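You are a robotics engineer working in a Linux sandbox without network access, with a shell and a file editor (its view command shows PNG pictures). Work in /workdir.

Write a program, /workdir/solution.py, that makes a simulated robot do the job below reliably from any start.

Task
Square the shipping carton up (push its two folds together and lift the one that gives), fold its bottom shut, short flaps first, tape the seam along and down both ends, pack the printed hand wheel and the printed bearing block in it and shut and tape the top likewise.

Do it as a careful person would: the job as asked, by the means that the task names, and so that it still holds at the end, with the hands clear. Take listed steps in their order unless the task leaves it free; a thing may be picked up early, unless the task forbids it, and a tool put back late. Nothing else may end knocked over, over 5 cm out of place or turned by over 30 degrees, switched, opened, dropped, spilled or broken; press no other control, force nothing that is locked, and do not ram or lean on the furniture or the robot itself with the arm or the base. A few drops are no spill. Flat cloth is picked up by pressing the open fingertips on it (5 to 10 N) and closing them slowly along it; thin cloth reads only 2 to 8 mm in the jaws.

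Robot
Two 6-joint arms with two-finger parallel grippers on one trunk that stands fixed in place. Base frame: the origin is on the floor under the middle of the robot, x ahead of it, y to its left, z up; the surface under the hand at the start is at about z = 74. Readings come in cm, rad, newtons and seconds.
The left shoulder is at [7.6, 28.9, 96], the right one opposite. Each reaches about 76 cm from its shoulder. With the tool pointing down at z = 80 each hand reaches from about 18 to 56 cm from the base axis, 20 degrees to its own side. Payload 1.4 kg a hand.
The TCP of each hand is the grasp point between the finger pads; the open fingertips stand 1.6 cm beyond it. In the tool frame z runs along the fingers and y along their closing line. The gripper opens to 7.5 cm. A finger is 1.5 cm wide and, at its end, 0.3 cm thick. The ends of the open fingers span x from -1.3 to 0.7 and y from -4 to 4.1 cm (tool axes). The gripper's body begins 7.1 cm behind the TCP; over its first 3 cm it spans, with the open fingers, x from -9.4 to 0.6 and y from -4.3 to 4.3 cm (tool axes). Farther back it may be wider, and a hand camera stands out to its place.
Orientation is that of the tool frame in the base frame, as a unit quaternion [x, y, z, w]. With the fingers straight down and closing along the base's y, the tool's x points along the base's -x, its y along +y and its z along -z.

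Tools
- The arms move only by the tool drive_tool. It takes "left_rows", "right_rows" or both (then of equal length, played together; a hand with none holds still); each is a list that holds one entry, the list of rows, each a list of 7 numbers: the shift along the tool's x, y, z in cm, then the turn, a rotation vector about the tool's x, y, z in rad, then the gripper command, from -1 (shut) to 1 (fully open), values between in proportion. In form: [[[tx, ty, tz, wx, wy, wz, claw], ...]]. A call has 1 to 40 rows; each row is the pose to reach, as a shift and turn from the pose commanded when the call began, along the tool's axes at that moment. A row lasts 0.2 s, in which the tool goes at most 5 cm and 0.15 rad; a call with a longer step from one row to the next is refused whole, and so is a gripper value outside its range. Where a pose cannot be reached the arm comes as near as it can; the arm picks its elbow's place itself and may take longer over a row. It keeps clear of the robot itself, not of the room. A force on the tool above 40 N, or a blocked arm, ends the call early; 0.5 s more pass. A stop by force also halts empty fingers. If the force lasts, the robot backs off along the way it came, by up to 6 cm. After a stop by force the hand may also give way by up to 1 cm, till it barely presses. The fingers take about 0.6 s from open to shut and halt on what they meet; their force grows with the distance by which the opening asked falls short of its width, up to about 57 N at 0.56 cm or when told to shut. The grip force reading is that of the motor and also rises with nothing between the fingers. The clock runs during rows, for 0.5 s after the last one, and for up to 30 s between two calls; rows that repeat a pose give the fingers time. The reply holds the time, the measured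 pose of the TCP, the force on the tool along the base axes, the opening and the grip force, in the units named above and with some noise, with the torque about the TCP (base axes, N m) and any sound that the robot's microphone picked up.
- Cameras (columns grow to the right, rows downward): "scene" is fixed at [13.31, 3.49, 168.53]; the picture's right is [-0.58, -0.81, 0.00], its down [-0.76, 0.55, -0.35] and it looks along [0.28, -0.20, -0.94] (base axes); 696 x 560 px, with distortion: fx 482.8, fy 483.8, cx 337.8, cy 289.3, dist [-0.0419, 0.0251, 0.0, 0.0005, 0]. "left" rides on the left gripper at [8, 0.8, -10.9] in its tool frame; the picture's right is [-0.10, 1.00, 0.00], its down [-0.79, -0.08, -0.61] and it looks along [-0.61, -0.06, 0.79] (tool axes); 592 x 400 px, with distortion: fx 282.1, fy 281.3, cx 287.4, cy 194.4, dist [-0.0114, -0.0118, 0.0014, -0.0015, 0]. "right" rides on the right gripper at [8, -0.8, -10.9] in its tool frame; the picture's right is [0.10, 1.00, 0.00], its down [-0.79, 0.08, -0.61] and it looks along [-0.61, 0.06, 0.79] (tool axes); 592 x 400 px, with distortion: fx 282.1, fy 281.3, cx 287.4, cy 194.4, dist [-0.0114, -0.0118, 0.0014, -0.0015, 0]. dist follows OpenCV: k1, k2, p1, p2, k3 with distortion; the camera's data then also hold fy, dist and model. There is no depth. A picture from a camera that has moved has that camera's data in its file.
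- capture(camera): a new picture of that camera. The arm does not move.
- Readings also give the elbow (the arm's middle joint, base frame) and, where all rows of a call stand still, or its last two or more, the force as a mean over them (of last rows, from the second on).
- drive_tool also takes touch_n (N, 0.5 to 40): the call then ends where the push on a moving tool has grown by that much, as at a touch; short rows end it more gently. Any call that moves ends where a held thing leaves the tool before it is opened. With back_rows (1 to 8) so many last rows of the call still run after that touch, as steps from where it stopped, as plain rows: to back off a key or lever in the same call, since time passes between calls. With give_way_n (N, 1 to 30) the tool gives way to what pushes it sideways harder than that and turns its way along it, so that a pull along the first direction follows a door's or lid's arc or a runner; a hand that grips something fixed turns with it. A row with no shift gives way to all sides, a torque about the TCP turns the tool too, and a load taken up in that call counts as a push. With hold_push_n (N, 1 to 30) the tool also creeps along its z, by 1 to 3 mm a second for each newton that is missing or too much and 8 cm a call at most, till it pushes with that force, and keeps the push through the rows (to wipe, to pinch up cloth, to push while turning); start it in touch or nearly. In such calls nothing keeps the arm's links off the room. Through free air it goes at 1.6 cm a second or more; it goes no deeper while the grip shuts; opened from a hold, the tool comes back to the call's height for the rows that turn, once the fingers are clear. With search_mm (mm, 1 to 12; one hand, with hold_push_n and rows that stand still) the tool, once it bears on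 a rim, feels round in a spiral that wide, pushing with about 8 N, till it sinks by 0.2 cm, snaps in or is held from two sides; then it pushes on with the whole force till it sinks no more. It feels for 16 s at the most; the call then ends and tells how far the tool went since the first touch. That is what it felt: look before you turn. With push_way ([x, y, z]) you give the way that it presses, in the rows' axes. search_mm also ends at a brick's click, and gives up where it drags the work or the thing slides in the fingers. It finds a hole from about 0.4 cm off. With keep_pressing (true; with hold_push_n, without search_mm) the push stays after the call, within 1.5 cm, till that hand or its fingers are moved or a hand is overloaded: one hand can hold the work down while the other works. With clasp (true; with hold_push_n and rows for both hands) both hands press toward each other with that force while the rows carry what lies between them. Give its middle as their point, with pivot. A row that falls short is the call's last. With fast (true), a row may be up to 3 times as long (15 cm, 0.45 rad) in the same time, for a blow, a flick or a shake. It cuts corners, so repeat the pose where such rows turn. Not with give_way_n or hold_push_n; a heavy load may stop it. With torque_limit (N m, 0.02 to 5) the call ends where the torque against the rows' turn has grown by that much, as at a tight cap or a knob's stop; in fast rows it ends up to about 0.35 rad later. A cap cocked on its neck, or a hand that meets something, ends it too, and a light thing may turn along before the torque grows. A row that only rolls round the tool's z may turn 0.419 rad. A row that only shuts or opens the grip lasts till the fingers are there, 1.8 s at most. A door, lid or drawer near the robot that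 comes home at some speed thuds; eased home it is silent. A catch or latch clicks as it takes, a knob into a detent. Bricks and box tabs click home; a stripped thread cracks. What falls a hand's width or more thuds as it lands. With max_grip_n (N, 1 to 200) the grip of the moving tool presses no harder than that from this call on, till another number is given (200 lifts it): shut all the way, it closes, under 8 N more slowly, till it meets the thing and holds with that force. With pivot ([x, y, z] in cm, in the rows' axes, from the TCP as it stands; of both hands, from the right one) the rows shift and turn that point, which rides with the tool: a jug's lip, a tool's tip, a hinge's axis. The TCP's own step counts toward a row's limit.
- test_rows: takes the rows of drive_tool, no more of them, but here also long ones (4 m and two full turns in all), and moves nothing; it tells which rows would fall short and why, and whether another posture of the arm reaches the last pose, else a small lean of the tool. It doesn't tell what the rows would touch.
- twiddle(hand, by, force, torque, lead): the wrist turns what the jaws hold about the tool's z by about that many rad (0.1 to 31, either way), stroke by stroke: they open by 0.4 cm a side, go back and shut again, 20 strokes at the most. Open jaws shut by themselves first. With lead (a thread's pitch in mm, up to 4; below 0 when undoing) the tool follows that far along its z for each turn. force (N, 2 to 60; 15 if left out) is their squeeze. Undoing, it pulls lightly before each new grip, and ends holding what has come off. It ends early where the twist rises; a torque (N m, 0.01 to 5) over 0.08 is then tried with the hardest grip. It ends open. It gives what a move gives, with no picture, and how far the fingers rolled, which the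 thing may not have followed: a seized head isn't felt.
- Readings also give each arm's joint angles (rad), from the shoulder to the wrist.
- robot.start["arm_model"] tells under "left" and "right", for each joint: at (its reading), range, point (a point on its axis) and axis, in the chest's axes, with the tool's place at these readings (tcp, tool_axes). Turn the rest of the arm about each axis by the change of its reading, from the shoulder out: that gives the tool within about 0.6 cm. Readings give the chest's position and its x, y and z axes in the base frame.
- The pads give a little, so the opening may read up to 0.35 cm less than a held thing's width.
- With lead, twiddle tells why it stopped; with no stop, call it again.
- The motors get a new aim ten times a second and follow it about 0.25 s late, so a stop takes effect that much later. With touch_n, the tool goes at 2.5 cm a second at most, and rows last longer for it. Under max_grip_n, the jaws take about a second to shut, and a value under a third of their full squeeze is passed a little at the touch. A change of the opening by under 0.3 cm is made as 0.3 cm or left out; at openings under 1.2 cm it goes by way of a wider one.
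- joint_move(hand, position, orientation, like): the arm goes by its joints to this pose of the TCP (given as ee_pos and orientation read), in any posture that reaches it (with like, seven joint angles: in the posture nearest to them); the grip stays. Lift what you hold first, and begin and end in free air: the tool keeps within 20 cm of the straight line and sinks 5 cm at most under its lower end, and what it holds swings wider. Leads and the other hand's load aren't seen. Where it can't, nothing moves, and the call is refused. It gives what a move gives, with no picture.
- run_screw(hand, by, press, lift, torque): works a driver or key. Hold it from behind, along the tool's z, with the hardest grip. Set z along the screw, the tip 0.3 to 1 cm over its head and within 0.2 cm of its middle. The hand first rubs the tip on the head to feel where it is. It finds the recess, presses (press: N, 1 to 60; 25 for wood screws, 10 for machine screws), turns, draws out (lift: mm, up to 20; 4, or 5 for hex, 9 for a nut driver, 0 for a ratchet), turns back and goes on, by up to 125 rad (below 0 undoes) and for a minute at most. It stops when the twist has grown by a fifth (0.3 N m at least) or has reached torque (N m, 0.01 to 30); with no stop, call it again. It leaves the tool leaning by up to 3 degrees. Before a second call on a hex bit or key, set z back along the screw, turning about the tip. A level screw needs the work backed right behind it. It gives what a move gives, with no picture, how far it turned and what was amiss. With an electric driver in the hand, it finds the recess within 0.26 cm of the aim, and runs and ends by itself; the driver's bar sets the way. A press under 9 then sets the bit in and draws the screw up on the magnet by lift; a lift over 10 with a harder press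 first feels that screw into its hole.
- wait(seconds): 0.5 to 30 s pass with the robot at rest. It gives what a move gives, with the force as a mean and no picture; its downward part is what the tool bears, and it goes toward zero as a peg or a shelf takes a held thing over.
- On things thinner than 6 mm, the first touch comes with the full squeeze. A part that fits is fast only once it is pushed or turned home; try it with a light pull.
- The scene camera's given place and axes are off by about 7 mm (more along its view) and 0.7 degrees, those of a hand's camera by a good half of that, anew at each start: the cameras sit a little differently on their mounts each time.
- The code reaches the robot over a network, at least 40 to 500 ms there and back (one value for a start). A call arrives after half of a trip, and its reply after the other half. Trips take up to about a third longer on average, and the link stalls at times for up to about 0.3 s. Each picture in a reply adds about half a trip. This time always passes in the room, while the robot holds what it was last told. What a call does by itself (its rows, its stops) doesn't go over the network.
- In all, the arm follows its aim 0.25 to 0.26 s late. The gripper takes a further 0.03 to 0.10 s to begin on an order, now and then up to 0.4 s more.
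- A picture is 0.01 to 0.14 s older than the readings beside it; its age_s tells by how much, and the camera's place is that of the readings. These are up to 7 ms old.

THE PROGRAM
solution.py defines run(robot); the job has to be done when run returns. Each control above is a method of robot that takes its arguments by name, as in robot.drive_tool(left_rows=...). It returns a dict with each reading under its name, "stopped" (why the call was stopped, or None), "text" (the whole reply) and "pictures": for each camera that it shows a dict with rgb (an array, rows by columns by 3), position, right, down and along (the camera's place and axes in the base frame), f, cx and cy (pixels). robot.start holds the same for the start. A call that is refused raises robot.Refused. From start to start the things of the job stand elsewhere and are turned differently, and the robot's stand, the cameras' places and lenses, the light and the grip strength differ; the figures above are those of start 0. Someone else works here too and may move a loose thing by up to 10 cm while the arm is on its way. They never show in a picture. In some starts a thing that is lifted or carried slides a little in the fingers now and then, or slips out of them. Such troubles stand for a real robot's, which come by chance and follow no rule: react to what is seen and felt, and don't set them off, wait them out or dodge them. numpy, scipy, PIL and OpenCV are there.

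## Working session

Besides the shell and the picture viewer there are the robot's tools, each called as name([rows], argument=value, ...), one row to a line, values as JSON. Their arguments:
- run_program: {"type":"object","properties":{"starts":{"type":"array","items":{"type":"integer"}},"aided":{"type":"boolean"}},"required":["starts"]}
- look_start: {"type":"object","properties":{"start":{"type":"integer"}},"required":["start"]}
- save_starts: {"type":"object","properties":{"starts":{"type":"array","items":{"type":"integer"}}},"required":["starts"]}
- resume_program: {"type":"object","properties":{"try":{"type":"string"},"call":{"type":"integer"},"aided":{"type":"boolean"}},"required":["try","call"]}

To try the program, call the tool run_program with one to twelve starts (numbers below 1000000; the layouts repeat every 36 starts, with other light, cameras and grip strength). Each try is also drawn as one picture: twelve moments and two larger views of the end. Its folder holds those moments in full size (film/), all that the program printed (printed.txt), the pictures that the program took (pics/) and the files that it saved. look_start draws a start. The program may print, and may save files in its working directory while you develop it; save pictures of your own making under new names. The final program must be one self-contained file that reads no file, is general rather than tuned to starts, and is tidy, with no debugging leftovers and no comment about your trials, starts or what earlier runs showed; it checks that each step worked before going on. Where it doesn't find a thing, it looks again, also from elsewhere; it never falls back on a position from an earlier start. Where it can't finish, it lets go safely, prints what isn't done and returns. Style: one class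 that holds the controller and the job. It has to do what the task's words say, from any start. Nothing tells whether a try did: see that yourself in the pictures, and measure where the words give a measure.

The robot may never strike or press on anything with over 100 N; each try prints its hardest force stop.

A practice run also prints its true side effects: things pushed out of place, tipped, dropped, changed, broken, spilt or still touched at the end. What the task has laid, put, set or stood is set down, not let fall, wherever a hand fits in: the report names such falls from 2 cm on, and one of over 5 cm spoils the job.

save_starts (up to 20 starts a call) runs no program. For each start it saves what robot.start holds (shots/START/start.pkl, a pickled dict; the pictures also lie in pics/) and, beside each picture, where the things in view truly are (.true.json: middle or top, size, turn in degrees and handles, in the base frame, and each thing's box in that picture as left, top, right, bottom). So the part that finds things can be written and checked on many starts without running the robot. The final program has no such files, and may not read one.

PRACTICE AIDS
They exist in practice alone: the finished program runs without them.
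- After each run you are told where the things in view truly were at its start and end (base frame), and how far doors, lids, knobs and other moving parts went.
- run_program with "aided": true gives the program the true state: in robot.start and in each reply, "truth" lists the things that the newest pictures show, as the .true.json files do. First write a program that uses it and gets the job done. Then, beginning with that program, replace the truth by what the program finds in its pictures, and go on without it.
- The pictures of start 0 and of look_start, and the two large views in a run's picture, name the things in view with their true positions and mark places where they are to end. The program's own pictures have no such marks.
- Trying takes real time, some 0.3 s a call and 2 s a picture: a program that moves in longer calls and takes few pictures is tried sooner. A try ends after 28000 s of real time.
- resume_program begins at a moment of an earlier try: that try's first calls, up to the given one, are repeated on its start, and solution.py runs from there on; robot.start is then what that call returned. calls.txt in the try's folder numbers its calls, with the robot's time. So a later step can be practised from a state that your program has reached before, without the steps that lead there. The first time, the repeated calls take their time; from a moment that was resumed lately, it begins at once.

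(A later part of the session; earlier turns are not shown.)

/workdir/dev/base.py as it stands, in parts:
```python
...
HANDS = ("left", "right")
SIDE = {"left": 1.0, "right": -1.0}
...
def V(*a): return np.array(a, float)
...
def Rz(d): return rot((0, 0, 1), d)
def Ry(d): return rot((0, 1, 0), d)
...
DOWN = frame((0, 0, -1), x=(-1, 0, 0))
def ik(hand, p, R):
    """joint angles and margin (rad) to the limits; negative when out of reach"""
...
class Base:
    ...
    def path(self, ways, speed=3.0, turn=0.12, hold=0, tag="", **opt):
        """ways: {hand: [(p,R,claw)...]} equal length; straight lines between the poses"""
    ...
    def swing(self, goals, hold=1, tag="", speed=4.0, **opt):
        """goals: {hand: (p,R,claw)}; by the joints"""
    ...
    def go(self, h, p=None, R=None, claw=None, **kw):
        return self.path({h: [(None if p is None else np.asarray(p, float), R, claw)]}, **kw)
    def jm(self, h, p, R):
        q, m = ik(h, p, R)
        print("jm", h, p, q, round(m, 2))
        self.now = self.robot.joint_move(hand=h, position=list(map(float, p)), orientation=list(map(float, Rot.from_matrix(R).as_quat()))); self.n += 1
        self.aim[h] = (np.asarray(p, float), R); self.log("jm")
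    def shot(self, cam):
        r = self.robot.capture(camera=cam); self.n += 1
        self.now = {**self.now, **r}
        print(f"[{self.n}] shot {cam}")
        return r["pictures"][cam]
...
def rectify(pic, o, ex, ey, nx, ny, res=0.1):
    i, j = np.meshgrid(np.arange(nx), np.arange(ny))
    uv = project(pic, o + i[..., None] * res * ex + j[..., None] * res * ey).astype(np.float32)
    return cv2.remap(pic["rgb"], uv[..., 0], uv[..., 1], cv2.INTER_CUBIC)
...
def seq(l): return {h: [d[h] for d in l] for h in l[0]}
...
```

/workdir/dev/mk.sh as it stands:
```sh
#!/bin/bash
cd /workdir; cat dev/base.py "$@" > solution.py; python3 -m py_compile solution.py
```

resume_program(try="runs/010_start27", call=31, aided=true)

```text
start 27: the program ran to its end; ended at 70 s after 16 calls; force stops 0; side effects: post carton back is still touched; picture: runs/015_start27/film.png
truly, at the start (base frame, cm): shipping carton middle [43.2, -5.5, 74.2], turned -90.0 degrees; printed hand wheel middle [33.0, 9.2, 75.5], turned 38.0 degrees; shipping carton inside top [39.0, -5.5, 81.8], turned -90.0 degrees; printed bearing block middle [57.3, 16.7, 75.7], turned 49.0 degrees; shipping carton back bottom flap middle [34.6, -20.5, 75.1], turned to 0.0 degrees (shut 90.0, open 0.0); shipping carton front bottom flap middle [34.6, -5.5, 74.2], turned to 0.0 degrees (shut 90.0, open 0.0); shipping carton left bottom flap middle [35.0, -2.5, 74.8], turned to 0.0 degrees (shut 90.0, open 0.0); shipping carton back wall middle [43.2, -20.5, 75.1], turned to 178.0 degrees (shut 90.0, open 0.0); shipping carton left wall middle [43.2, -2.5, 74.8], turned to 2.0 degrees (shut 90.0, open 0.0); shipping carton back top flap middle [51.8, -20.5, 75.1], turned to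 0.0 degrees (shut 90.0, open 0.0); shipping carton front top flap middle [51.8, -5.5, 74.2], turned to 0.0 degrees (shut 90.0, open 0.0); shipping carton left top flap middle [51.4, -2.5, 74.8], turned to 0.0 degrees (shut 90.0, open 0.0); red tape gun middle [46.6, -44.1, 76.9], turned 10.0 degrees
truly, at the end (base frame, cm): shipping carton middle [41.4, -0.2, 74.7], turned -84.0 degrees; printed hand wheel middle [32.3, 12.1, 75.5], turned 32.0 degrees; shipping carton inside top [37.3, -1.0, 82.4], turned -84.0 degrees; printed bearing block middle [57.3, 16.7, 75.7], turned 49.0 degrees; shipping carton left wall middle [40.9, 4.9, 80.7], turned to 45.5 degrees (shut 90.0, open 0.0); shipping carton right wall middle [43.0, -16.2, 79.3], turned to 45.5 degrees (shut 90.0, open 0.0); shipping carton left bottom flap middle [32.7, 4.1, 80.7], turned to 0.5 degrees (shut 90.0, open 0.0); shipping carton back wall middle [42.5, -11.2, 85.2], turned to 134.5 degrees (shut 90.0, open 0.0); shipping carton left top flap middle [49.1, 5.7, 80.7], turned to 0.0 degrees (shut 90.0, open 0.0); shipping carton right bottom flap middle [34.8, -17.0, 79.3], turned to 0.1 degrees (shut 90.0, open 0.0); shipping carton back bottom flap middle [33.9, -12.0, 85.2], turned to 0.1 degrees (shut 90.0, open 0.0); shipping carton right top flap middle [51.2, -15.4, 79.3], turned to -0.0 degrees (shut 90.0, open 0.0); shipping carton back top flap middle [51.1, -10.3, 85.2], turned to 0.1 degrees (shut 90.0, open 0.0); shipping carton front bottom flap middle [32.8, -1.0, 74.7], turned to 0.3 degrees (shut 90.0, open 0.0); shipping carton front top flap middle [50.0, 0.7, 74.8], turned to 0.8 degrees (shut 90.0, open 0.0); red tape gun middle [46.6, -44.1, 76.9], turned 10.0 degrees
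truly, parts that move: shipping carton back bottom flap turns from 90 (shut) to 0 (open) degrees: 0 at the start, 0 to 0.1 on the way, 0.1 at the end; shipping carton front bottom flap turns from 90 (shut) to 0 (open) degrees: 0 at the start, 0 to 0.3 on the way, 0.3 at the end; shipping carton left bottom flap turns from 90 (shut) to 0 (open) degrees: 0 at the start, 0 to 0.5 on the way, 0.5 at the end; shipping carton back wall turns from 90 (shut) to 0 (open) degrees: 178 at the start, 45 to 178 on the way, 134.5 at the end; shipping carton left wall turns from 90 (shut) to 0 (open) degrees: 2 at the start, 2 to 135 on the way, 45.5 at the end; shipping carton back top flap turns from 90 (shut) to 0 (open) degrees: 0 at the start, 0 to 0.1 on the way, 0.1 at the end; shipping carton front top flap turns from 90 (shut) to 0 (open) degrees: 0 at the start, 0 to 0.8 on the way, 0.8 at the end; shipping carton left top flap turns from 90 (shut) to 0 (open) degrees: 0 at the start, 0 to 0 on the way, 0 at the end
 0.3  0.4] w=5.26 g=0.1
      truth: C@[43.4, -7.5, 74.2] y-95.0 t0 lW=81 rW=81 bW=99 l_b=0 r_b=-0 b_b=0 f_b=0 l_t=0 r_t=-0 b_t=0 f_t=0 red tape gun@[46.6, -44.1, 76.9] y10.0 t0
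[4]  t=57.0 
    l p=[43.78  7.66 82.56] e=[-0.23  0.04 -0.  ] er=[-0.1 -0.1 -0.3] F=[-1.2  0.8  1.2] w=5.29 g=0.2
    r p=[ 41.14 -24.76  82.68] e=[-0.03  0.03  0.12] er=[ 0.2 -0.5  0.5] F=[ 0.1 -1.2  1.8] w=5.26 g=0.0
      truth: C@[43.4, -7.5, 74.2] y-95.0 t0 lW=81 rW=81 bW=99 l_b=0 r_b=-0 f_b=0 b_b=0 r_t=-0 l_t=0 b_t=0 f_t=0 red tape gun@[46.6, -44.1, 76.9] y10.0 t0
[5] shot scene
[6] shot left
[7] shot right
[8]  t=59.9 
    l p=[42.96  3.3  82.87] e=[ 0.09  0.22 -0.27] er=[0.  0.5 0.7] F=[ 0.   0.8 -0.2] w=5.29 g=0.4
    r p=[ 41.2  -20.59  82.9 ] e=[ 0.38 -0.39 -0.1 ] er=[ 0.2  0.6 -1.4] F=[-0.3 -2.4  1.7] w=5.26 g=0.0
      truth: C@[44.1, -8.6, 77.7] y-87.0 t18 lW=65 rW=65 bW=115 l_b=0 r_b=-0 f_b=0 b_b=0 l_t=0 r_t=-0 b_t=0 red tape gun@[46.6, -44.1, 76.9] y10.0 t0
[9] shot scene
[10]  t=62.8 
    l p=[40.07  5.78 92.41] e=[-0.12  0.11 -0.17] er=[-0.  -0.7 -0.3] F=[ 0.   1.1 -1.4] w=5.29 g=0.1
    r p=[ 40.22 -17.82  92.35] e=[ 0.06 -0.12 -0.1 ] er=[-0.1 -0.1 -0.2] F=[ 0.7 -1.6 -1.2] w=5.26 g=0.1
      truth: C@[43.5, -3.6, 76.6] y-86.0 t13 rW=68 lW=68 bW=112 r_b=0 l_b=0 b_b=0 f_b=0 r_t=-0 l_t=0 b_t=0 red tape gun@[46.6, -44.1, 76.9] y10.0 t0
[11] shot scene
[12]  t=66.3 
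    l p=[41.56  5.51 90.58] e=[-0.01 -0.17  1.03] er=[-3.2 -0.3  0.2] F=[-2.8  2.7  4.9] w=5.26 g=0.1
    r p=[ 41.77 -17.65  91.42] e=[0.15 0.05 1.93] er=[ 3.9  0.5 -1.7] F=[-2.8 -6.6 11.6] w=5.21 g=0.1
      truth: C@[43.0, -3.7, 74.2] y-87.0 t0 lW=73 bW=107 rW=73 l_b=0 r_b=0 b_b=0 f_b=0 l_t=0 r_t=-0 b_t=0 red tape gun@[46.6, -44.1, 76.9] y10.0 t0
[13] shot scene
[14]  t=68.0 
    l p=[41.71  5.39 90.2 ] e=[ 0.14 -0.29  2.45] er=[-6.8 -0.2  0.6] F=[-2.4  7.6 12.3] w=5.24 g=0.0
    r p=[ 41.85 -17.77  91.13] e=[ 0.23 -0.07  3.44] er=[ 6.6  1.4 -3.1] F=[ -4.  -18.7  23.3] w=5.15 g=0.1
      truth: C@[43.0, -3.7, 74.2] y-87.0 t0 lW=72 bW=108 rW=72 l_b=0 r_b=0 b_b=0 f_b=0 l_t=0 r_t=-0 b_t=0 red tape gun@[46.6, -44.1, 76.9] y10.0 t0
[15]  t=70.3 
    l p=[41.39 10.27 87.24] e=[0.03 0.   0.13] er=[-0.4 -0.2 -0.2] F=[-0.5 -0.6  0.9] w=5.29 g=0.0
    r p=[ 41.4  -22.31  87.32] e=[ 0.04 -0.04  0.21] er=[ 0.5 -0.2  0.1] F=[-0.9  1.1  0.7] w=5.24 g=0.0
      truth: C@[41.4, -0.2, 74.7] y-84.0 t3 lW=46 rW=46 bW=134 l_b=0 r_b=0 b_b=0 f_b=0 l_t=0 r_t=-0 b_t=0 red tape gun@[46.6, -44.1, 76.9] y10.0 t0
[16] shot scene
```

```bash
cd /workdir; python3 dev/last.py 7 3 1.3 1.5
```

```text
/workdir/runs/015_start27 ['051_scene.png', '052_left.png', '053_right.png', '055_scene.png', '057_scene.png', '059_scene.png', '062_scene.png']
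```

View /tmp/a.png

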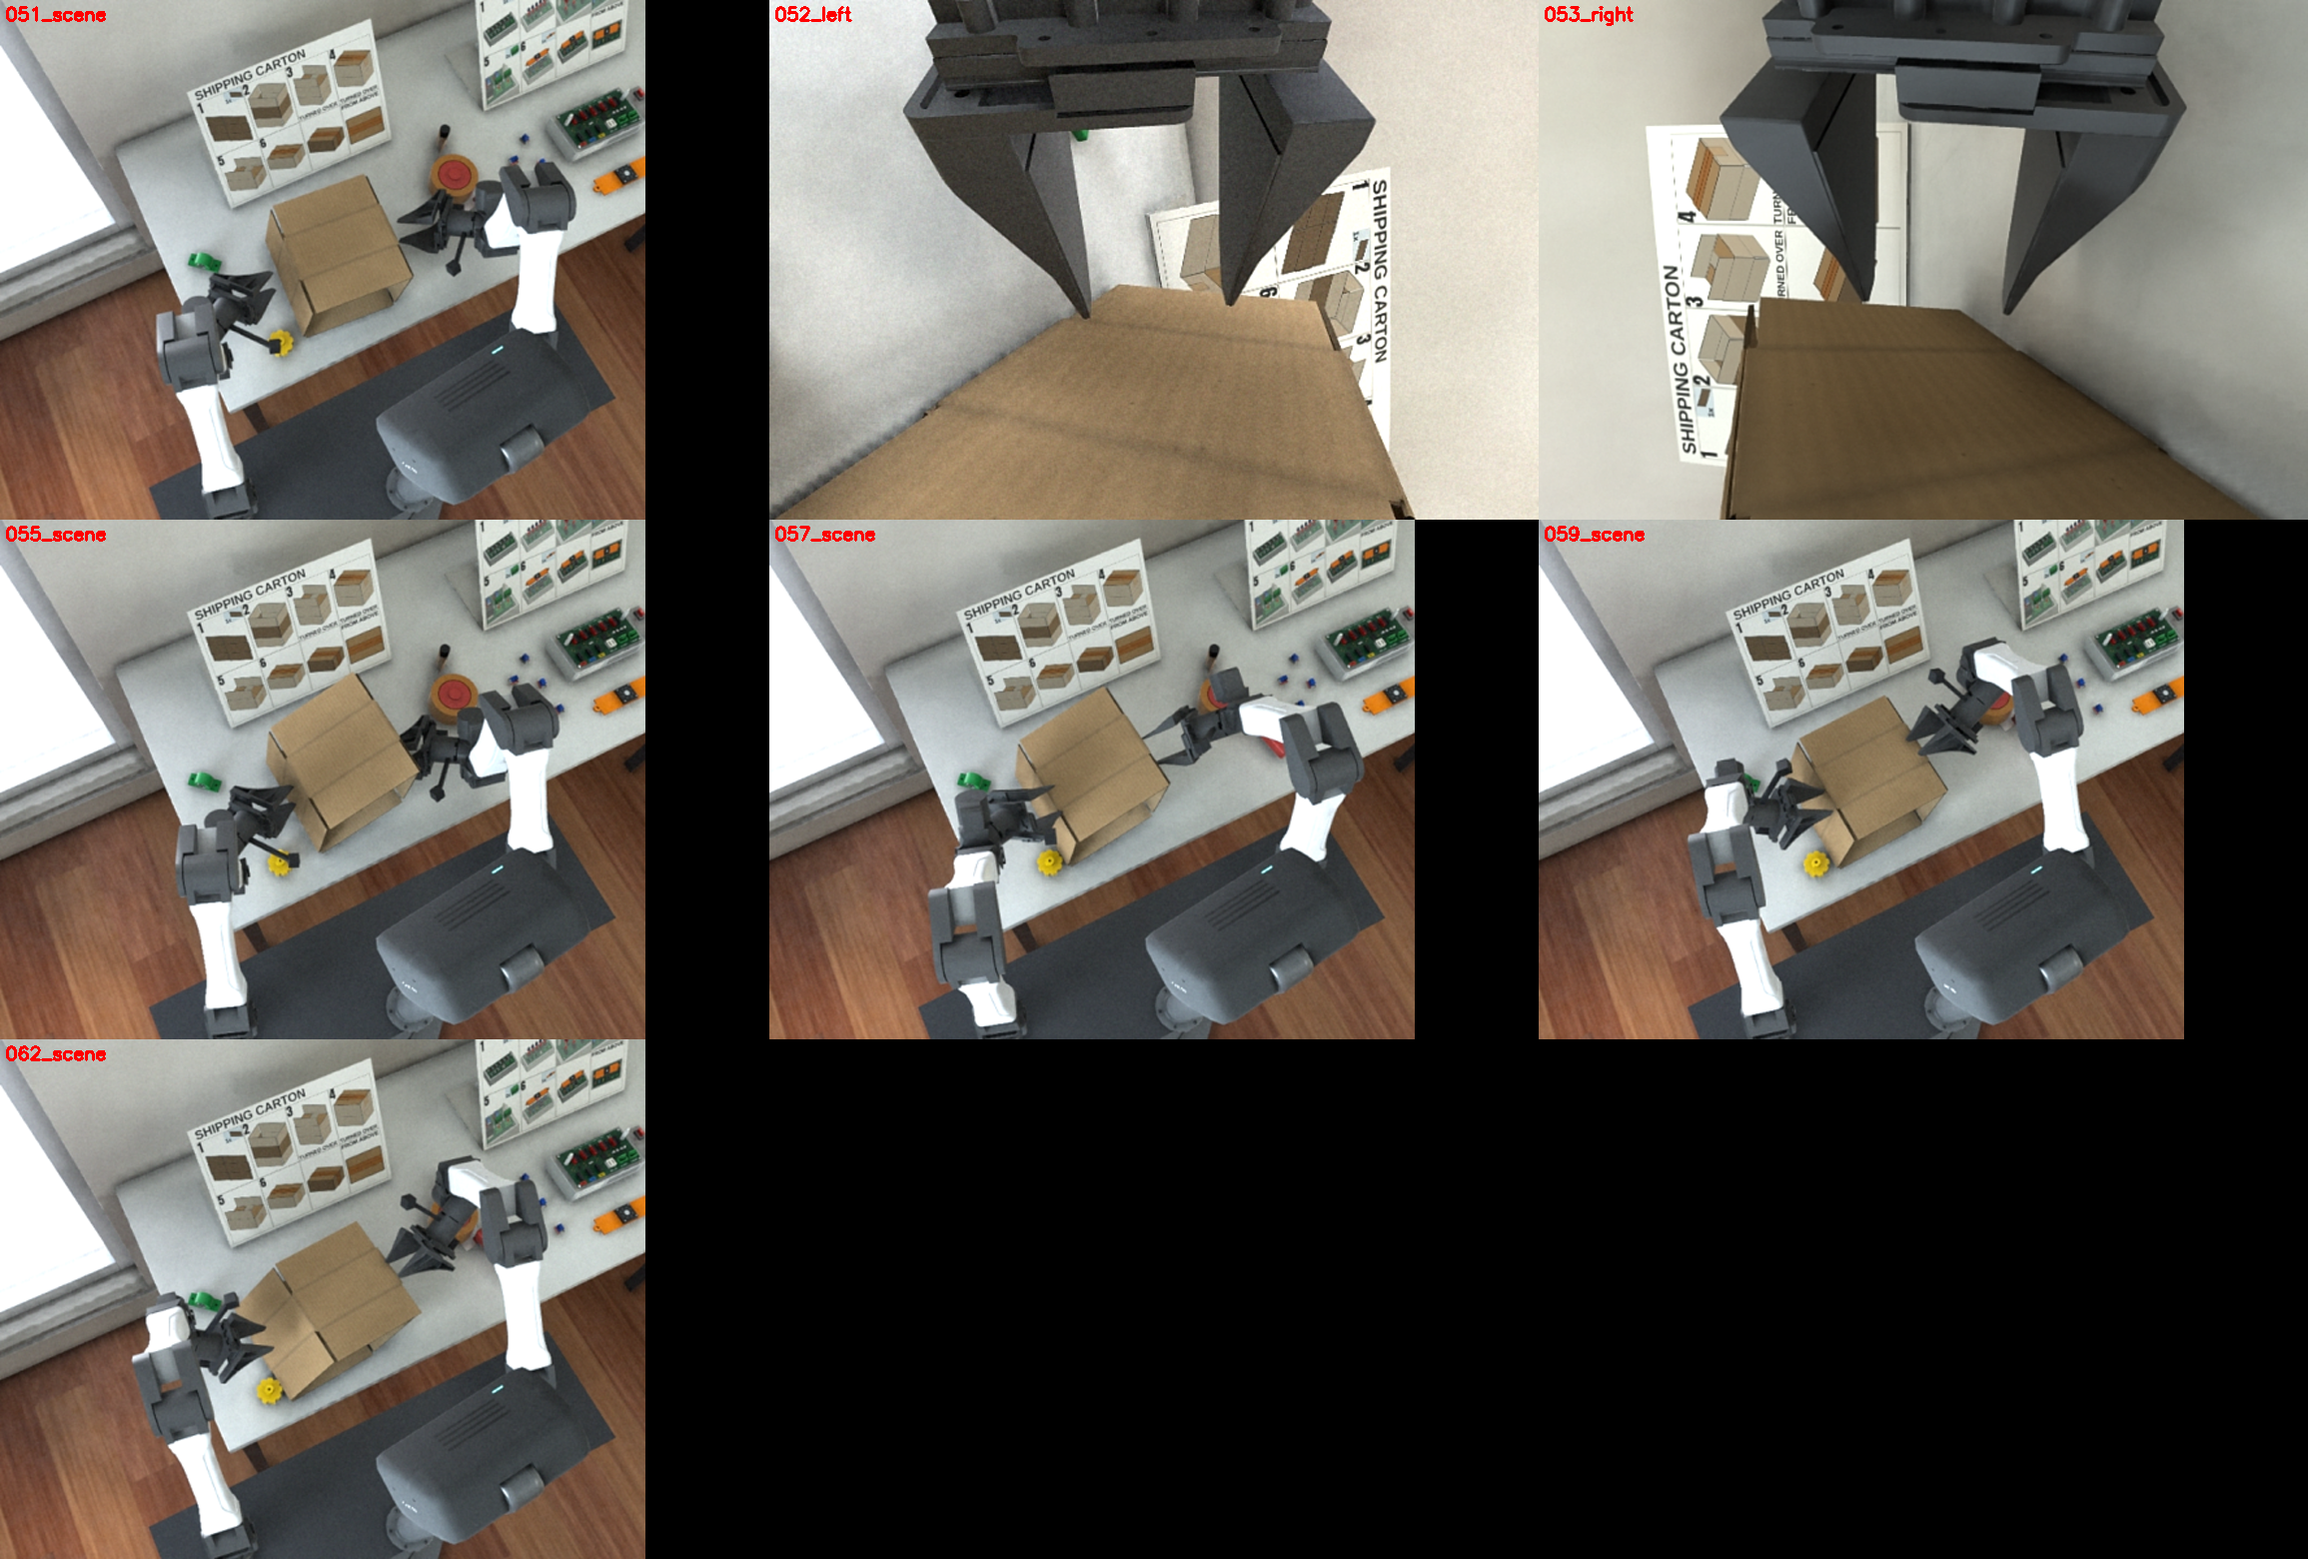

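```bash
cd /workdir; cat > dev/s3.py <<'EOF'
import sys,json,glob; sys.path.insert(0,'dev')
from base import *
for k in range(36):
    T={}
    for f in glob.glob(f'shots/{k}/**/*.true.json',recursive=True):
        for t in json.load(open(f))['things']: T[t['name']]=t
    s=f"{k:2d}"
    for n in ("shipping carton","printed hand wheel","printed bearing block","red tape gun","carton leaflet"):
        t=T.get(n); s+= " | %5.1f %5.1f %4d"%(*t['centre'][:2],t['yaw']) if t else " |                 "
    print(s)
for al in (0,-20,20):
  for yc in (0,-8):
    for xc in (30,36,42,48):
        s=""
        for z in (79,83,87,92,96):
            ok=[]
            for th in range(-30,150,5):
                m=min(ik(h,V(xc,yc+SIDE[h]*10.7,z),Ry(th)@Rz(-SIDE[h]*al)@Ry(-90)@DOWN)[1] for h in HANDS)
                if m>0.03: ok.append(th)
            s+=f" z{z}:{ok[0] if ok else None}..{ok[-1] if ok else None}"
        print(al,yc,xc,s)
EOF
python3 dev/s3.py
```

```text
 0 |  37.8 -14.4  -90 |  34.2   3.4 -122 |  45.7   2.8 -108 |  46.5 -56.8    1 |                 
 1 |  44.7 -16.2  -99 |  37.1   8.5    1 |  39.1   0.3   19 |  46.8 -55.9    6 |  68.3 -14.8  -91
 2 |  40.9  -0.9  -79 |  60.6  23.9  101 |  36.4  21.2  141 |  44.3 -34.9    5 |  67.1  -2.8  -87
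 3 |                  |  31.4   0.3  110 |  41.8   2.6  -29 |  47.8 -60.5    1 |                 
 4 |  44.4  -4.4  -90 |  36.5  17.6  164 |  44.9  16.7 -101 |  43.6 -39.4   14 |                 
 5 |  43.2 -20.5  -90 |  30.4   1.7  -97 |  53.9  -5.1 -125 |  46.6 -59.1   10 |                 
 6 |  47.1 -20.2  -75 |  46.2   1.4  130 |  36.6  -1.6   74 |  53.5 -56.3   16 |                 
 7 |                  |  23.9  12.1   75 |  48.1   9.4  -25 |  41.6 -49.1   10 |                 
 8 |  49.6 -17.5 -103 |  52.1   9.9    8 |  44.0   3.8  -54 |  48.8 -52.7   13 |                 
 9 |  45.9 -10.9  -86 |  35.6   8.7  158 |  46.3   9.5  164 |  50.2 -45.8    2 |  75.4  -8.4  -94
10 |  53.2 -15.5  -90 |  59.0   1.0 -139 |  43.4  11.3  150 |                  |                 
11 |  48.9 -16.6  -58 |  44.5   3.3 -166 |  67.0   3.2 -149 |                  |                 
12 |  49.9  -3.8  -90 |  44.3  23.8 -159 |  57.7  13.1  100 |  52.6 -42.8    6 |                 
13 |  34.1  -9.4  -55 |  26.6  12.6   97 |  54.5   8.3  -49 |  40.8 -47.2   18 |  73.8 -23.4  -91
14 |  39.6  -3.8 -117 |  28.9  17.6   -6 |  56.5  16.6  153 |  40.4 -45.2   -4 |  68.4 -21.8  -91
15 |  45.5  -8.2  -82 |  35.9  13.7  -26 |  56.4  16.3 -122 |                  |  71.9 -11.0  -84
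16 |                  |  58.1   4.3 -122 |  32.5   1.6 -133 |  44.3 -53.9   10 |  74.6 -38.9  -97
17 |  44.7 -24.8  -83 |  38.3   1.7   49 |  54.2   0.3   75 |                  |                 
18 |  44.7 -12.5  -89 |  35.5   9.3  100 |  47.3  11.1  165 |  50.8 -51.5    3 |                 
19 |  51.1 -16.5  -91 |  45.6   7.1  140 |  32.5  -1.9    8 |  43.8 -50.8    5 |  74.1 -18.4  -85
20 |  42.9 -26.7   -1 |  48.8  -9.9   41 |  35.8   3.7  122 |  47.7 -49.5   14 |                 
21 |  50.4  -4.7 -108 |  32.1   0.6 -149 |  55.4  13.3  -18 |  47.3 -41.4   26 |                 
22 |  53.2 -10.5  -90 |  39.6  14.7  -90 |  64.1   8.9 -167 |                  |                 
23 |  37.5  -5.7  -97 |  52.8  17.6  126 |  41.9  17.5 -157 |  47.8 -44.7   -9 |  73.5 -12.7  -85
24 |  53.2 -15.5  -90 |  51.7  12.2 -105 |  68.2  -0.7  129 |                  |                 
25 |  42.5 -15.6  -75 |  38.2   5.2 -135 |  62.6  -6.3   27 |                  |                 
26 |                  |  34.0  -5.9   69 |  47.0  -1.5   -5 |  46.1 -60.2   16 |                 
27 |  43.2  -5.5  -90 |  33.0   9.2   38 |  57.3  16.7   49 |  46.6 -44.1   10 |                 
28 |  43.6  -7.3  -70 |  64.6   7.9  178 |  41.4  10.1  141 |  47.0 -44.8   -3 |                 
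29 |  50.9  -6.0 -104 |  31.8  18.2 -120 |  42.9  17.0   25 |  49.1 -43.0   -1 |                 
30 |  51.6 -14.7 -103 |  47.4  14.2  123 |  41.1   2.9  163 |                  |                 
31 |  40.9  -7.0  -98 |  30.1  15.7    6 |  48.1   8.0  161 |  41.6 -44.1   10 |  71.6 -15.0  -90
32 |  50.5 -11.6  -97 |  37.0   5.3  -48 |  57.7   7.7 -157 |                  |                 
33 |  35.1   2.4  -77 |  36.1  21.6  172 |  46.0  24.4  140 |  38.7 -41.5    9 |  65.8   1.4 -100
34 |  48.2 -20.5  -90 |  37.2   2.3  176 |  55.1  -5.3  -33 |                  |                 
35 |  43.7 -18.2  -65 |  49.7   3.3   33 |  42.8   2.0   86 |                  |                 
0 0 30  z79:15..130 z83:10..125 z87:10..120 z92:5..110 z96:0..100
0 0 36  z79:15..120 z83:15..115 z87:10..110 z92:5..100 z96:0..95
0 0 42  z79:15..110 z83:10..105 z87:10..100 z92:0..95 z96:0..85
0 0 48  z79:10..95 z83:10..95 z87:5..90 z92:0..85 z96:-5..80
0 -8 30  z79:35..125 z83:30..120 z87:25..115 z92:15..105 z96:10..95
0 -8 36  z79:25..110 z83:20..110 z87:15..105 z92:10..95 z96:5..90
0 -8 42  z79:20..100 z83:15..95 z87:10..95 z92:5..85 z96:0..80
0 -8 48  z79:15..85 z83:10..85 z87:10..80 z92:0..75 z96:-5..70
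-20 0 30  z79:5..120 z83:5..115 z87:5..105 z92:5..95 z96:5..85
-20 0 36  z79:5..110 z83:5..105 z87:5..100 z92:0..90 z96:0..80
-20 0 42  z79:5..95 z83:5..95 z87:5..90 z92:0..80 z96:0..75
-20 0 48  z79:5..85 z83:5..80 z87:0..80 z92:0..75 z96:-5..65
-20 -8 30  z79:10..105 z83:10..100 z87:10..95 z92:10..80 z96:10..70
-20 -8 36  z79:15..95 z83:10..90 z87:10..85 z92:5..75 z96:5..65
-20 -8 42  z79:15..85 z83:10..80 z87:5..75 z92:5..70 z96:0..60
-20 -8 48  z79:10..70 z83:10..70 z87:5..65 z92:0..60 z96:-5..55
20 0 30  z79:30..140 z83:25..140 z87:25..130 z92:15..125 z96:5..115
20 0 36  z79:25..130 z83:20..125 z87:15..120 z92:5..115 z96:0..105
20 0 42  z79:20..115 z83:15..115 z87:10..110 z92:5..105 z96:0..95
20 0 48  z79:15..100 z83:10..100 z87:5..95 z92:0..90 z96:-5..85
20 -8 30  z79:45..140 z83:40..135 z87:35..130 z92:25..120 z96:15..110
20 -8 36  z79:30..125 z83:25..125 z87:25..120 z92:15..110 z96:10..105
20 -8 42  z79:25..115 z83:20..110 z87:15..105 z92:5..100 z96:0..95
20 -8 48  z79:20..95 z83:15..95 z87:10..90 z92:0..85 z96:-5..80
```

```bash
cd /workdir; cat > dev/top.py <<'EOF'
import sys,pickle; sys.path.insert(0,'dev')
from base import *
ims=[]
for k in map(int,sys.argv[1:]):
    p=pickle.load(open(f'shots/{k}/start.pkl','rb'))['pictures']['scene']
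    for a in ('position','right','down','along'): p[a]=np.array(p[a])
    res=0.25
    im=rectify(p,V(90,35,74),V(0,-1,0),V(-1,0,0),int(120/res),int(80/res),res)[:,:,::-1].copy()
    im=np.clip(im*(130/np.median(im)),0,255).astype(np.uint8)
    for x in range(20,90,10): cv2.line(im,(0,int((90-x)/res)),(10,int((90-x)/res)),(0,0,255)); cv2.putText(im,str(x),(12,int((90-x)/res)+4),0,.35,(0,0,255))
    for y in range(-80,35,10): cv2.line(im,(int((35-y)/res),0),(int((35-y)/res),320 if y==0 else 10),(0,0,255)); cv2.putText(im,str(y),(int((35-y)/res)-8,22),0,.35,(0,0,255))
    cv2.putText(im,str(k),(440,310),0,.8,(0,255,255),2); ims.append(im)
while len(ims)%4: ims.append(ims[0]*0)
cv2.imwrite('/tmp/a.png',np.vstack([np.hstack(ims[i:i+4]) for i in range(0,len(ims),4)]))
EOF
python3 dev/top.py 17 5 16 34 6 20 7 3 26 35 25 11 13 33 24 14
```

```text
(no output)
```

View /tmp/a.png

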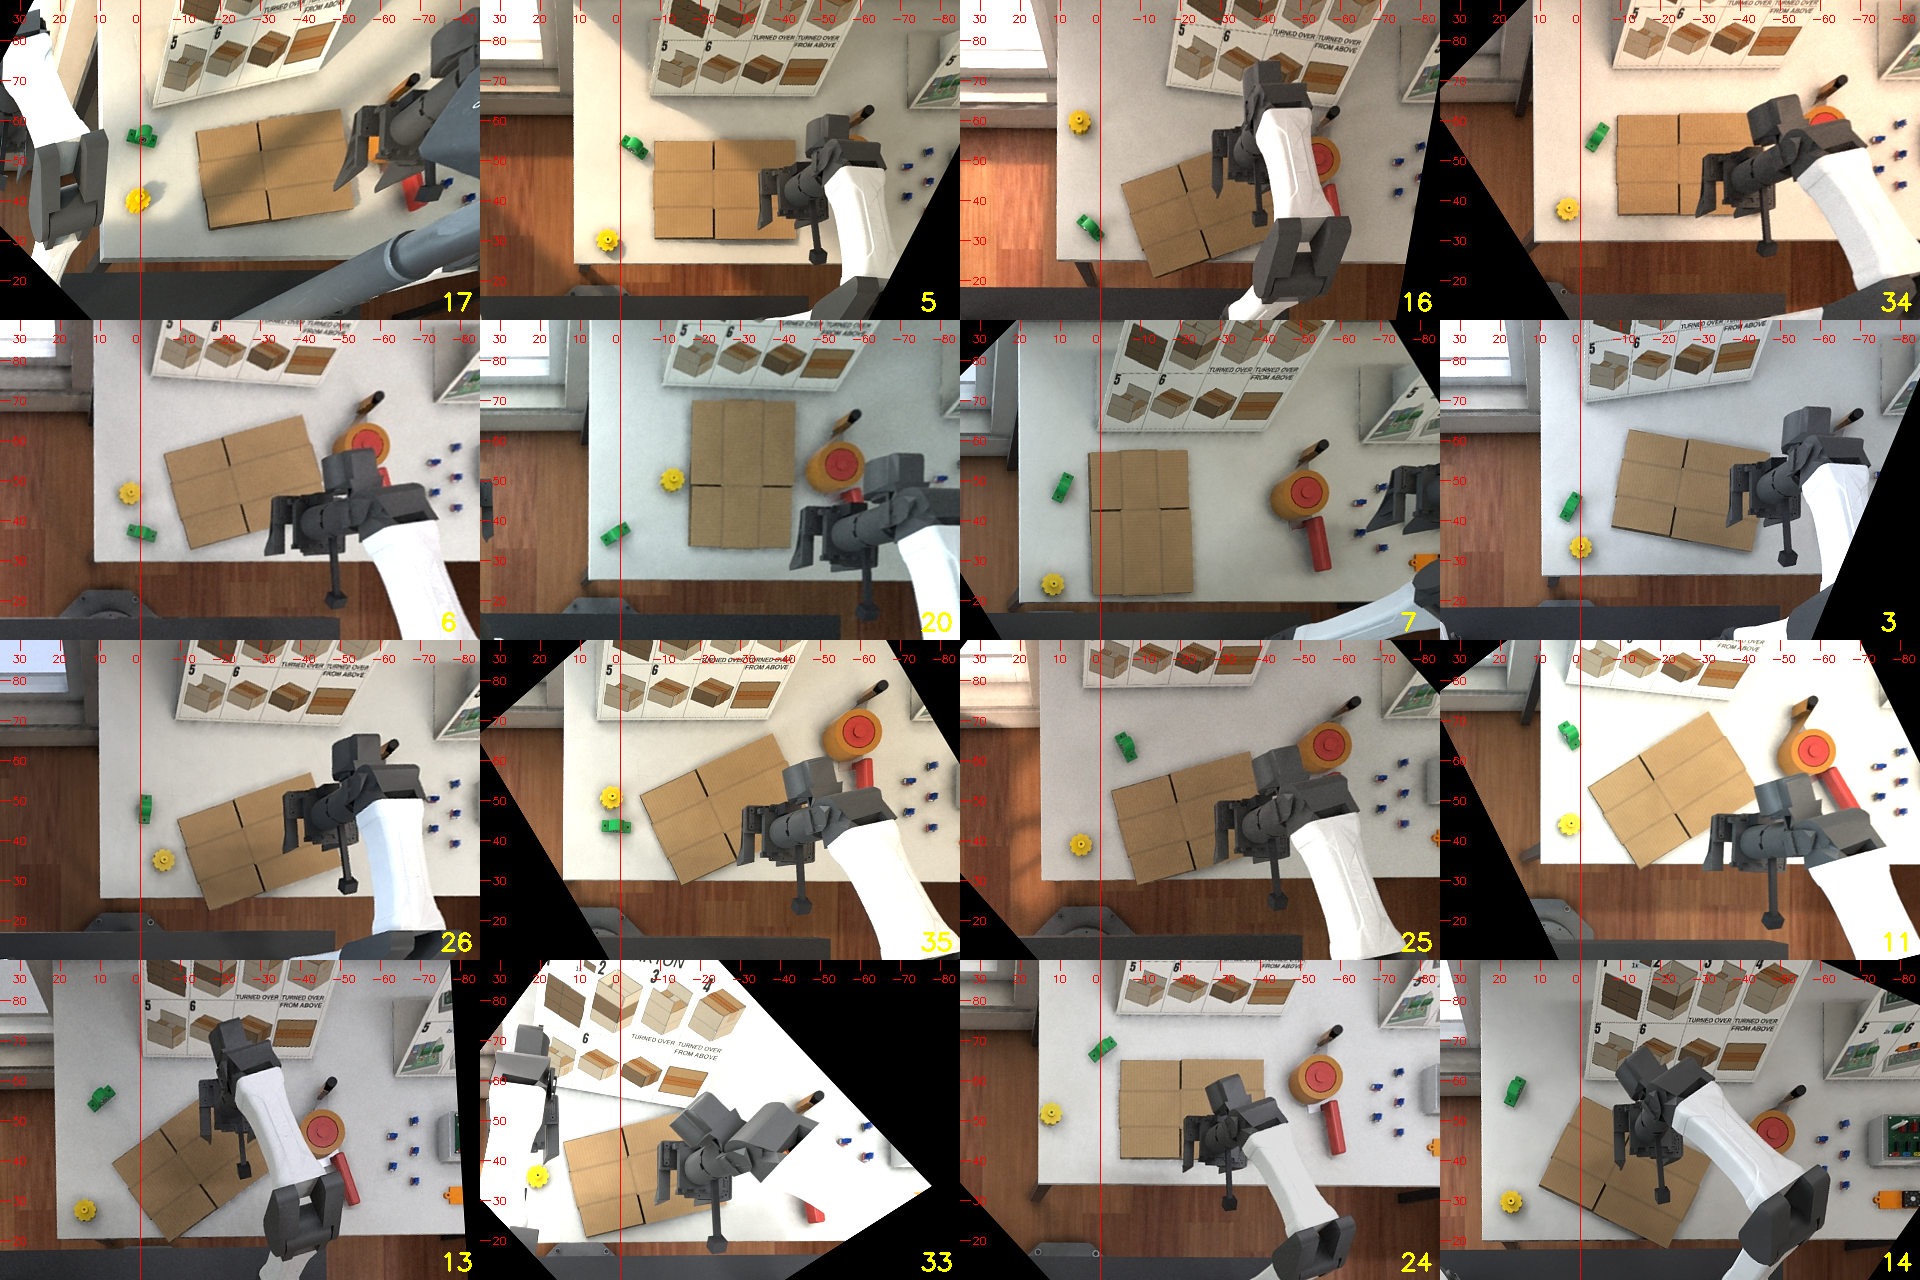

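```bash
cd /workdir; cat >> dev/base.py <<'EOF'
def pinch(c, yaw, th, claw, al=0, half=10.7):
    return {h: (c + Rz(yaw) @ V(0, SIDE[h] * half, 0), Rz(yaw) @ Ry(th) @ Rz(-SIDE[h] * al) @ Ry(-90) @ DOWN, claw) for h in HANDS}
EOF
cat > dev/e4.py <<'EOF'
def run(robot):
    b = Base(robot)
    c = V(33.6,-7.9,81.8); yaw=-5
    b.go("left", b.aim["left"][0]+V(0,3,10))
    b.go("right", b.aim["right"][0]+V(0,-4,0))
    b.swing({"left":(V(28,16,90),pinch(c,yaw,45,0)["left"][1],0),"right":(V(26,-30,90),pinch(c,yaw,45,0)["right"][1],0)})
    b.path(seq([pinch(c+V(-8,.7,6),yaw,40,0.2),pinch(c+V(-5.5,.5,2),yaw,36,0.2),pinch(c,yaw,27,0.2)]),speed=2,hold=1); b.shot("scene"); b.shot("left"); b.shot("right")
    b.path(seq([pinch(c,yaw,27,-1)]),hold=6,max_grip_n=20); b.shot("scene")
    e = V(55.8,0,74)
    b.path(seq([pinch(V(35,-6,85),-2,33,-1),pinch(V(36,-6,92),0,55,-1),pinch(V(34,-6,97.5),0,80,-1),pinch(V(33,-6,97.5),0,96,-1)]),speed=1.5,turn=.08,hold=1); b.shot("scene")
    b.path(seq([pinch(V(33,-6,97.5),0,96,-1)]),hold=3,max_grip_n=4)
    b.path(seq([pinch(V(37,-6,97.6),0,88,-1)]),speed=.7,hold=1); b.shot("scene")
    b.path(seq([pinch(V(41,-6,96.3),0,82,-1)]),speed=.7,hold=1); b.shot("scene")
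    b.path(seq([pinch(V(41,-6,96.3),0,82,0)]),speed=.7,hold=3); b.shot("scene")
EOF
dev/mk.sh dev/e4.py
```

```text
(no output)
```

resume_program(try="runs/010_start27", call=31, aided=true)

```text
start 27: the program ran to its end; ended at 71 s after 18 calls; force stops 0; side effects: post carton left bottom is still touched; post carton back bottom is still touched; post carton right bottom is still touched; picture: runs/016_start27/film.png
truly, at the start (base frame, cm): shipping carton middle [43.2, -5.5, 74.2], turned -90.0 degrees; printed hand wheel middle [33.0, 9.2, 75.5], turned 38.0 degrees; shipping carton inside top [39.0, -5.5, 81.8], turned -90.0 degrees; printed bearing block middle [57.3, 16.7, 75.7], turned 49.0 degrees; shipping carton back bottom flap middle [34.6, -20.5, 75.1], turned to 0.0 degrees (shut 90.0, open 0.0); shipping carton front bottom flap middle [34.6, -5.5, 74.2], turned to 0.0 degrees (shut 90.0, open 0.0); shipping carton left bottom flap middle [35.0, -2.5, 74.8], turned to 0.0 degrees (shut 90.0, open 0.0); shipping carton back wall middle [43.2, -20.5, 75.1], turned to 178.0 degrees (shut 90.0, open 0.0); shipping carton left wall middle [43.2, -2.5, 74.8], turned to 2.0 degrees (shut 90.0, open 0.0); shipping carton back top flap middle [51.8, -20.5, 75.1], turned to 0.0 degrees (shut 90.0, open 0.0); shipping carton front top flap middle [51.8, -5.5, 74.2], turned to 0.0 degrees (shut 90.0, open 0.0); shipping carton left top flap middle [51.4, -2.5, 74.8], turned to 0.0 degrees (shut 90.0, open 0.0); red tape gun middle [46.6, -44.1, 76.9], turned 10.0 degrees
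truly, at the end (base frame, cm): shipping carton middle [47.8, -6.0, 79.2], turned -90.0 degrees; printed hand wheel middle [33.0, 9.2, 75.5], turned 38.0 degrees; shipping carton inside top [46.5, -5.1, 87.8], turned -90.0 degrees; printed bearing block middle [57.3, 16.7, 75.7], turned 49.0 degrees; shipping carton right bottom flap middle [42.7, -16.2, 90.4], turned to 3.4 degrees (shut 90.0, open 0.0); shipping carton left bottom flap middle [42.8, 4.7, 88.1], turned to 1.9 degrees (shut 90.0, open 0.0); shipping carton right wall middle [50.4, -16.8, 87.6], turned to 83.0 degrees (shut 90.0, open 0.0); shipping carton back bottom flap middle [45.1, -5.9, 96.7], turned to -1.4 degrees (shut 90.0, open 0.0); shipping carton left wall middle [50.5, 4.4, 85.3], turned to 83.0 degrees (shut 90.0, open 0.0); shipping carton back wall middle [53.1, -6.3, 93.6], turned to 97.0 degrees (shut 90.0, open 0.0); shipping carton front bottom flap middle [39.7, -5.7, 82.3], turned to 1.3 degrees (shut 90.0, open 0.0); shipping carton right top flap middle [58.1, -17.2, 84.7], turned to -0.0 degrees (shut 90.0, open 0.0); shipping carton left top flap middle [58.3, 4.1, 82.4], turned to 0.0 degrees (shut 90.0, open 0.0); shipping carton back top flap middle [61.2, -6.7, 90.6], turned to 0.0 degrees (shut 90.0, open 0.0); shipping carton front top flap middle [55.9, -6.4, 76.4], turned to 3.3 degrees (shut 90.0, open 0.0); red tape gun middle [46.6, -44.1, 76.9], turned 10.0 degrees
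truly, parts that move: shipping carton back bottom flap turns from 90 (shut) to 0 (open) degrees: 0 at the start, -1.4 to 0 on the way, -1.4 at the end; shipping carton front bottom flap turns from 90 (shut) to 0 (open) degrees: 0 at the start, 0 to 1.3 on the way, 1.3 at the end; shipping carton left bottom flap turns from 90 (shut) to 0 (open) degrees: 0 at the start, 0 to 3.1 on the way, 1.9 at the end; shipping carton back wall turns from 90 (shut) to 0 (open) degrees: 178 at the start, 96.9 to 178 on the way, 97 at the end; shipping carton left wall turns from 90 (shut) to 0 (open) degrees: 2 at the start, 2 to 83.1 on the way, 83 at the end; shipping carton back top flap turns from 90 (shut) to 0 (open) degrees: 0 at the start, 0 to 0 on the way, 0 at the end; shipping carton front top flap turns from 90 (shut) to 0 (open) degrees: 0 at the start, 0 to 3.3 on the way, 3.3 at the end; shipping carton left top flap turns from 90 (shut) to 0 (open) degrees: 0 at the start, 0 to 0 on the way, 0 at the end
 8.73  6.36] er=[-1.4 18.  -1.4] F=[-0.9  1.4  0.6] w=3.81 g=0.0
    r p=[ 28.25 -29.08  92.99] e=[ -4.42 -10.52  11.19] er=[ 5.7 26.5  5.2] F=[ 2.2 -1.2  1.9] w=3.81 g=0.0 right hand out of reach, approached as far as the arm can: row 1 (row 1: the arm would meet the robot's body; short by 2.4 cm and 0.07 rad)
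      truth: C@[43.4, -7.5, 74.2] y-95.0 t0 lW=81 rW=81 bW=99 l_b=0 r_b=-0 b_b=0 f_b=0 l_t=0 r_t=-0 b_t=0 f_t=0 red tape gun@[46.6, -44.1, 76.9] y10.0 t0
[9] shot scene
!! out of reach left  -0.015
[10]  t=63.5 
    l p=[32.68  5.41 97.43] e=[-0.32  0.71 -0.07] er=[ 1.3 -0.2 -0.2] F=[-2.8  2.8 -1.8] w=0.0 g=7.9
    r p=[ 32.89 -17.26  97.45] e=[-0.11 -0.56 -0.05] er=[-1.8  0.1  0.2] F=[-1.8 -3.  -0.5] w=0.0 g=14.0
      truth: C@[39.8, -6.8, 80.3] y-89.0 t25 rW=83 lW=83 bW=97 r_b=5 l_b=3 b_b=-0 f_b=1 r_t=-0 l_t=0 b_t=0 f_t=2 red tape gun@[46.6, -44.1, 76.9] y10.0 t0
[11] shot scene
!! out of reach left  -0.015
[12]  t=65.0 
    l p=[32.68  5.4  97.43] e=[-0.32  0.7  -0.07] er=[ 1.3 -0.2 -0.2] F=[-2.7  4.  -1.4] w=0.0 g=7.9
    r p=[ 32.9  -17.26  97.45] e=[-0.1  -0.56 -0.05] er=[-1.7  0.1  0.2] F=[-2.2 -2.8 -1.1] w=0.0 g=14.1
      truth: C@[39.8, -6.8, 80.3] y-89.0 t25 rW=83 lW=83 bW=97 r_b=5 l_b=3 b_b=-0 f_b=1 r_t=-0 l_t=0 b_t=0 f_t=2 red tape gun@[46.6, -44.1, 76.9] y10.0 t0
!! out of reach left  -0.007
[13]  t=66.9 
    l p=[36.71  5.34 97.49] e=[-0.29  0.64 -0.11] er=[ 1.5  0.6 -0.2] F=[ 3.8 -1.4  2.4] w=0.0 g=7.9
    r p=[ 36.84 -17.3   97.53] e=[-0.16 -0.6  -0.07] er=[-1.6  0.3 -0.1] F=[-2.2 -2.4 -0.4] w=0.0 g=14.6
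      truth: C@[43.1, -6.6, 80.3] y-90.0 t26 rW=83 lW=83 bW=97 r_b=4 l_b=3 b_b=-0 f_b=1 r_t=-0 l_t=0 b_t=0 f_t=2 red tape gun@[46.6, -44.1, 76.9] y10.0 t0
[14] shot scene
[15]  t=69.5 
    l p=[40.64  5.31 96.33] e=[-0.36  0.61  0.03] er=[1.2 0.8 0.2] F=[-2.6  2.5 -0.5] w=0.0 g=7.4
    r p=[ 40.84 -17.31  96.22] e=[-0.16 -0.61 -0.08] er=[-1.6  0.2 -0.3] F=[-0.6 -1.1  0.6] w=0.0 g=13.9
      truth: C@[47.8, -6.2, 79.5] y-91.0 t22 rW=83 lW=83 bW=97 r_b=4 l_b=3 b_b=-0 f_b=1 r_t=-0 l_t=0 b_t=0 f_t=2 red tape gun@[46.6, -44.1, 76.9] y10.0 t0
[16] shot scene
[17]  t=71.2 
    l p=[40.33  7.49 96.34] e=[-0.67  2.79  0.04] er=[6.8 1.3 0. ] F=[1.9 8.3 0.1] w=3.72 g=0.0
    r p=[ 40.51 -18.89  96.3 ] e=[-0.49 -2.19  0.  ] er=[-5.5  0.9 -0.3] F=[-1.2 -9.6  0.6] w=3.72 g=0.1
      truth: C@[47.8, -6.0, 79.2] y-90.0 t21 rW=83 lW=83 bW=97 r_b=3 l_b=2 b_b=-1 f_b=1 r_t=-0 l_t=0 b_t=0 f_t=3 red tape gun@[46.6, -44.1, 76.9] y10.0 t0
[18] shot scene
```

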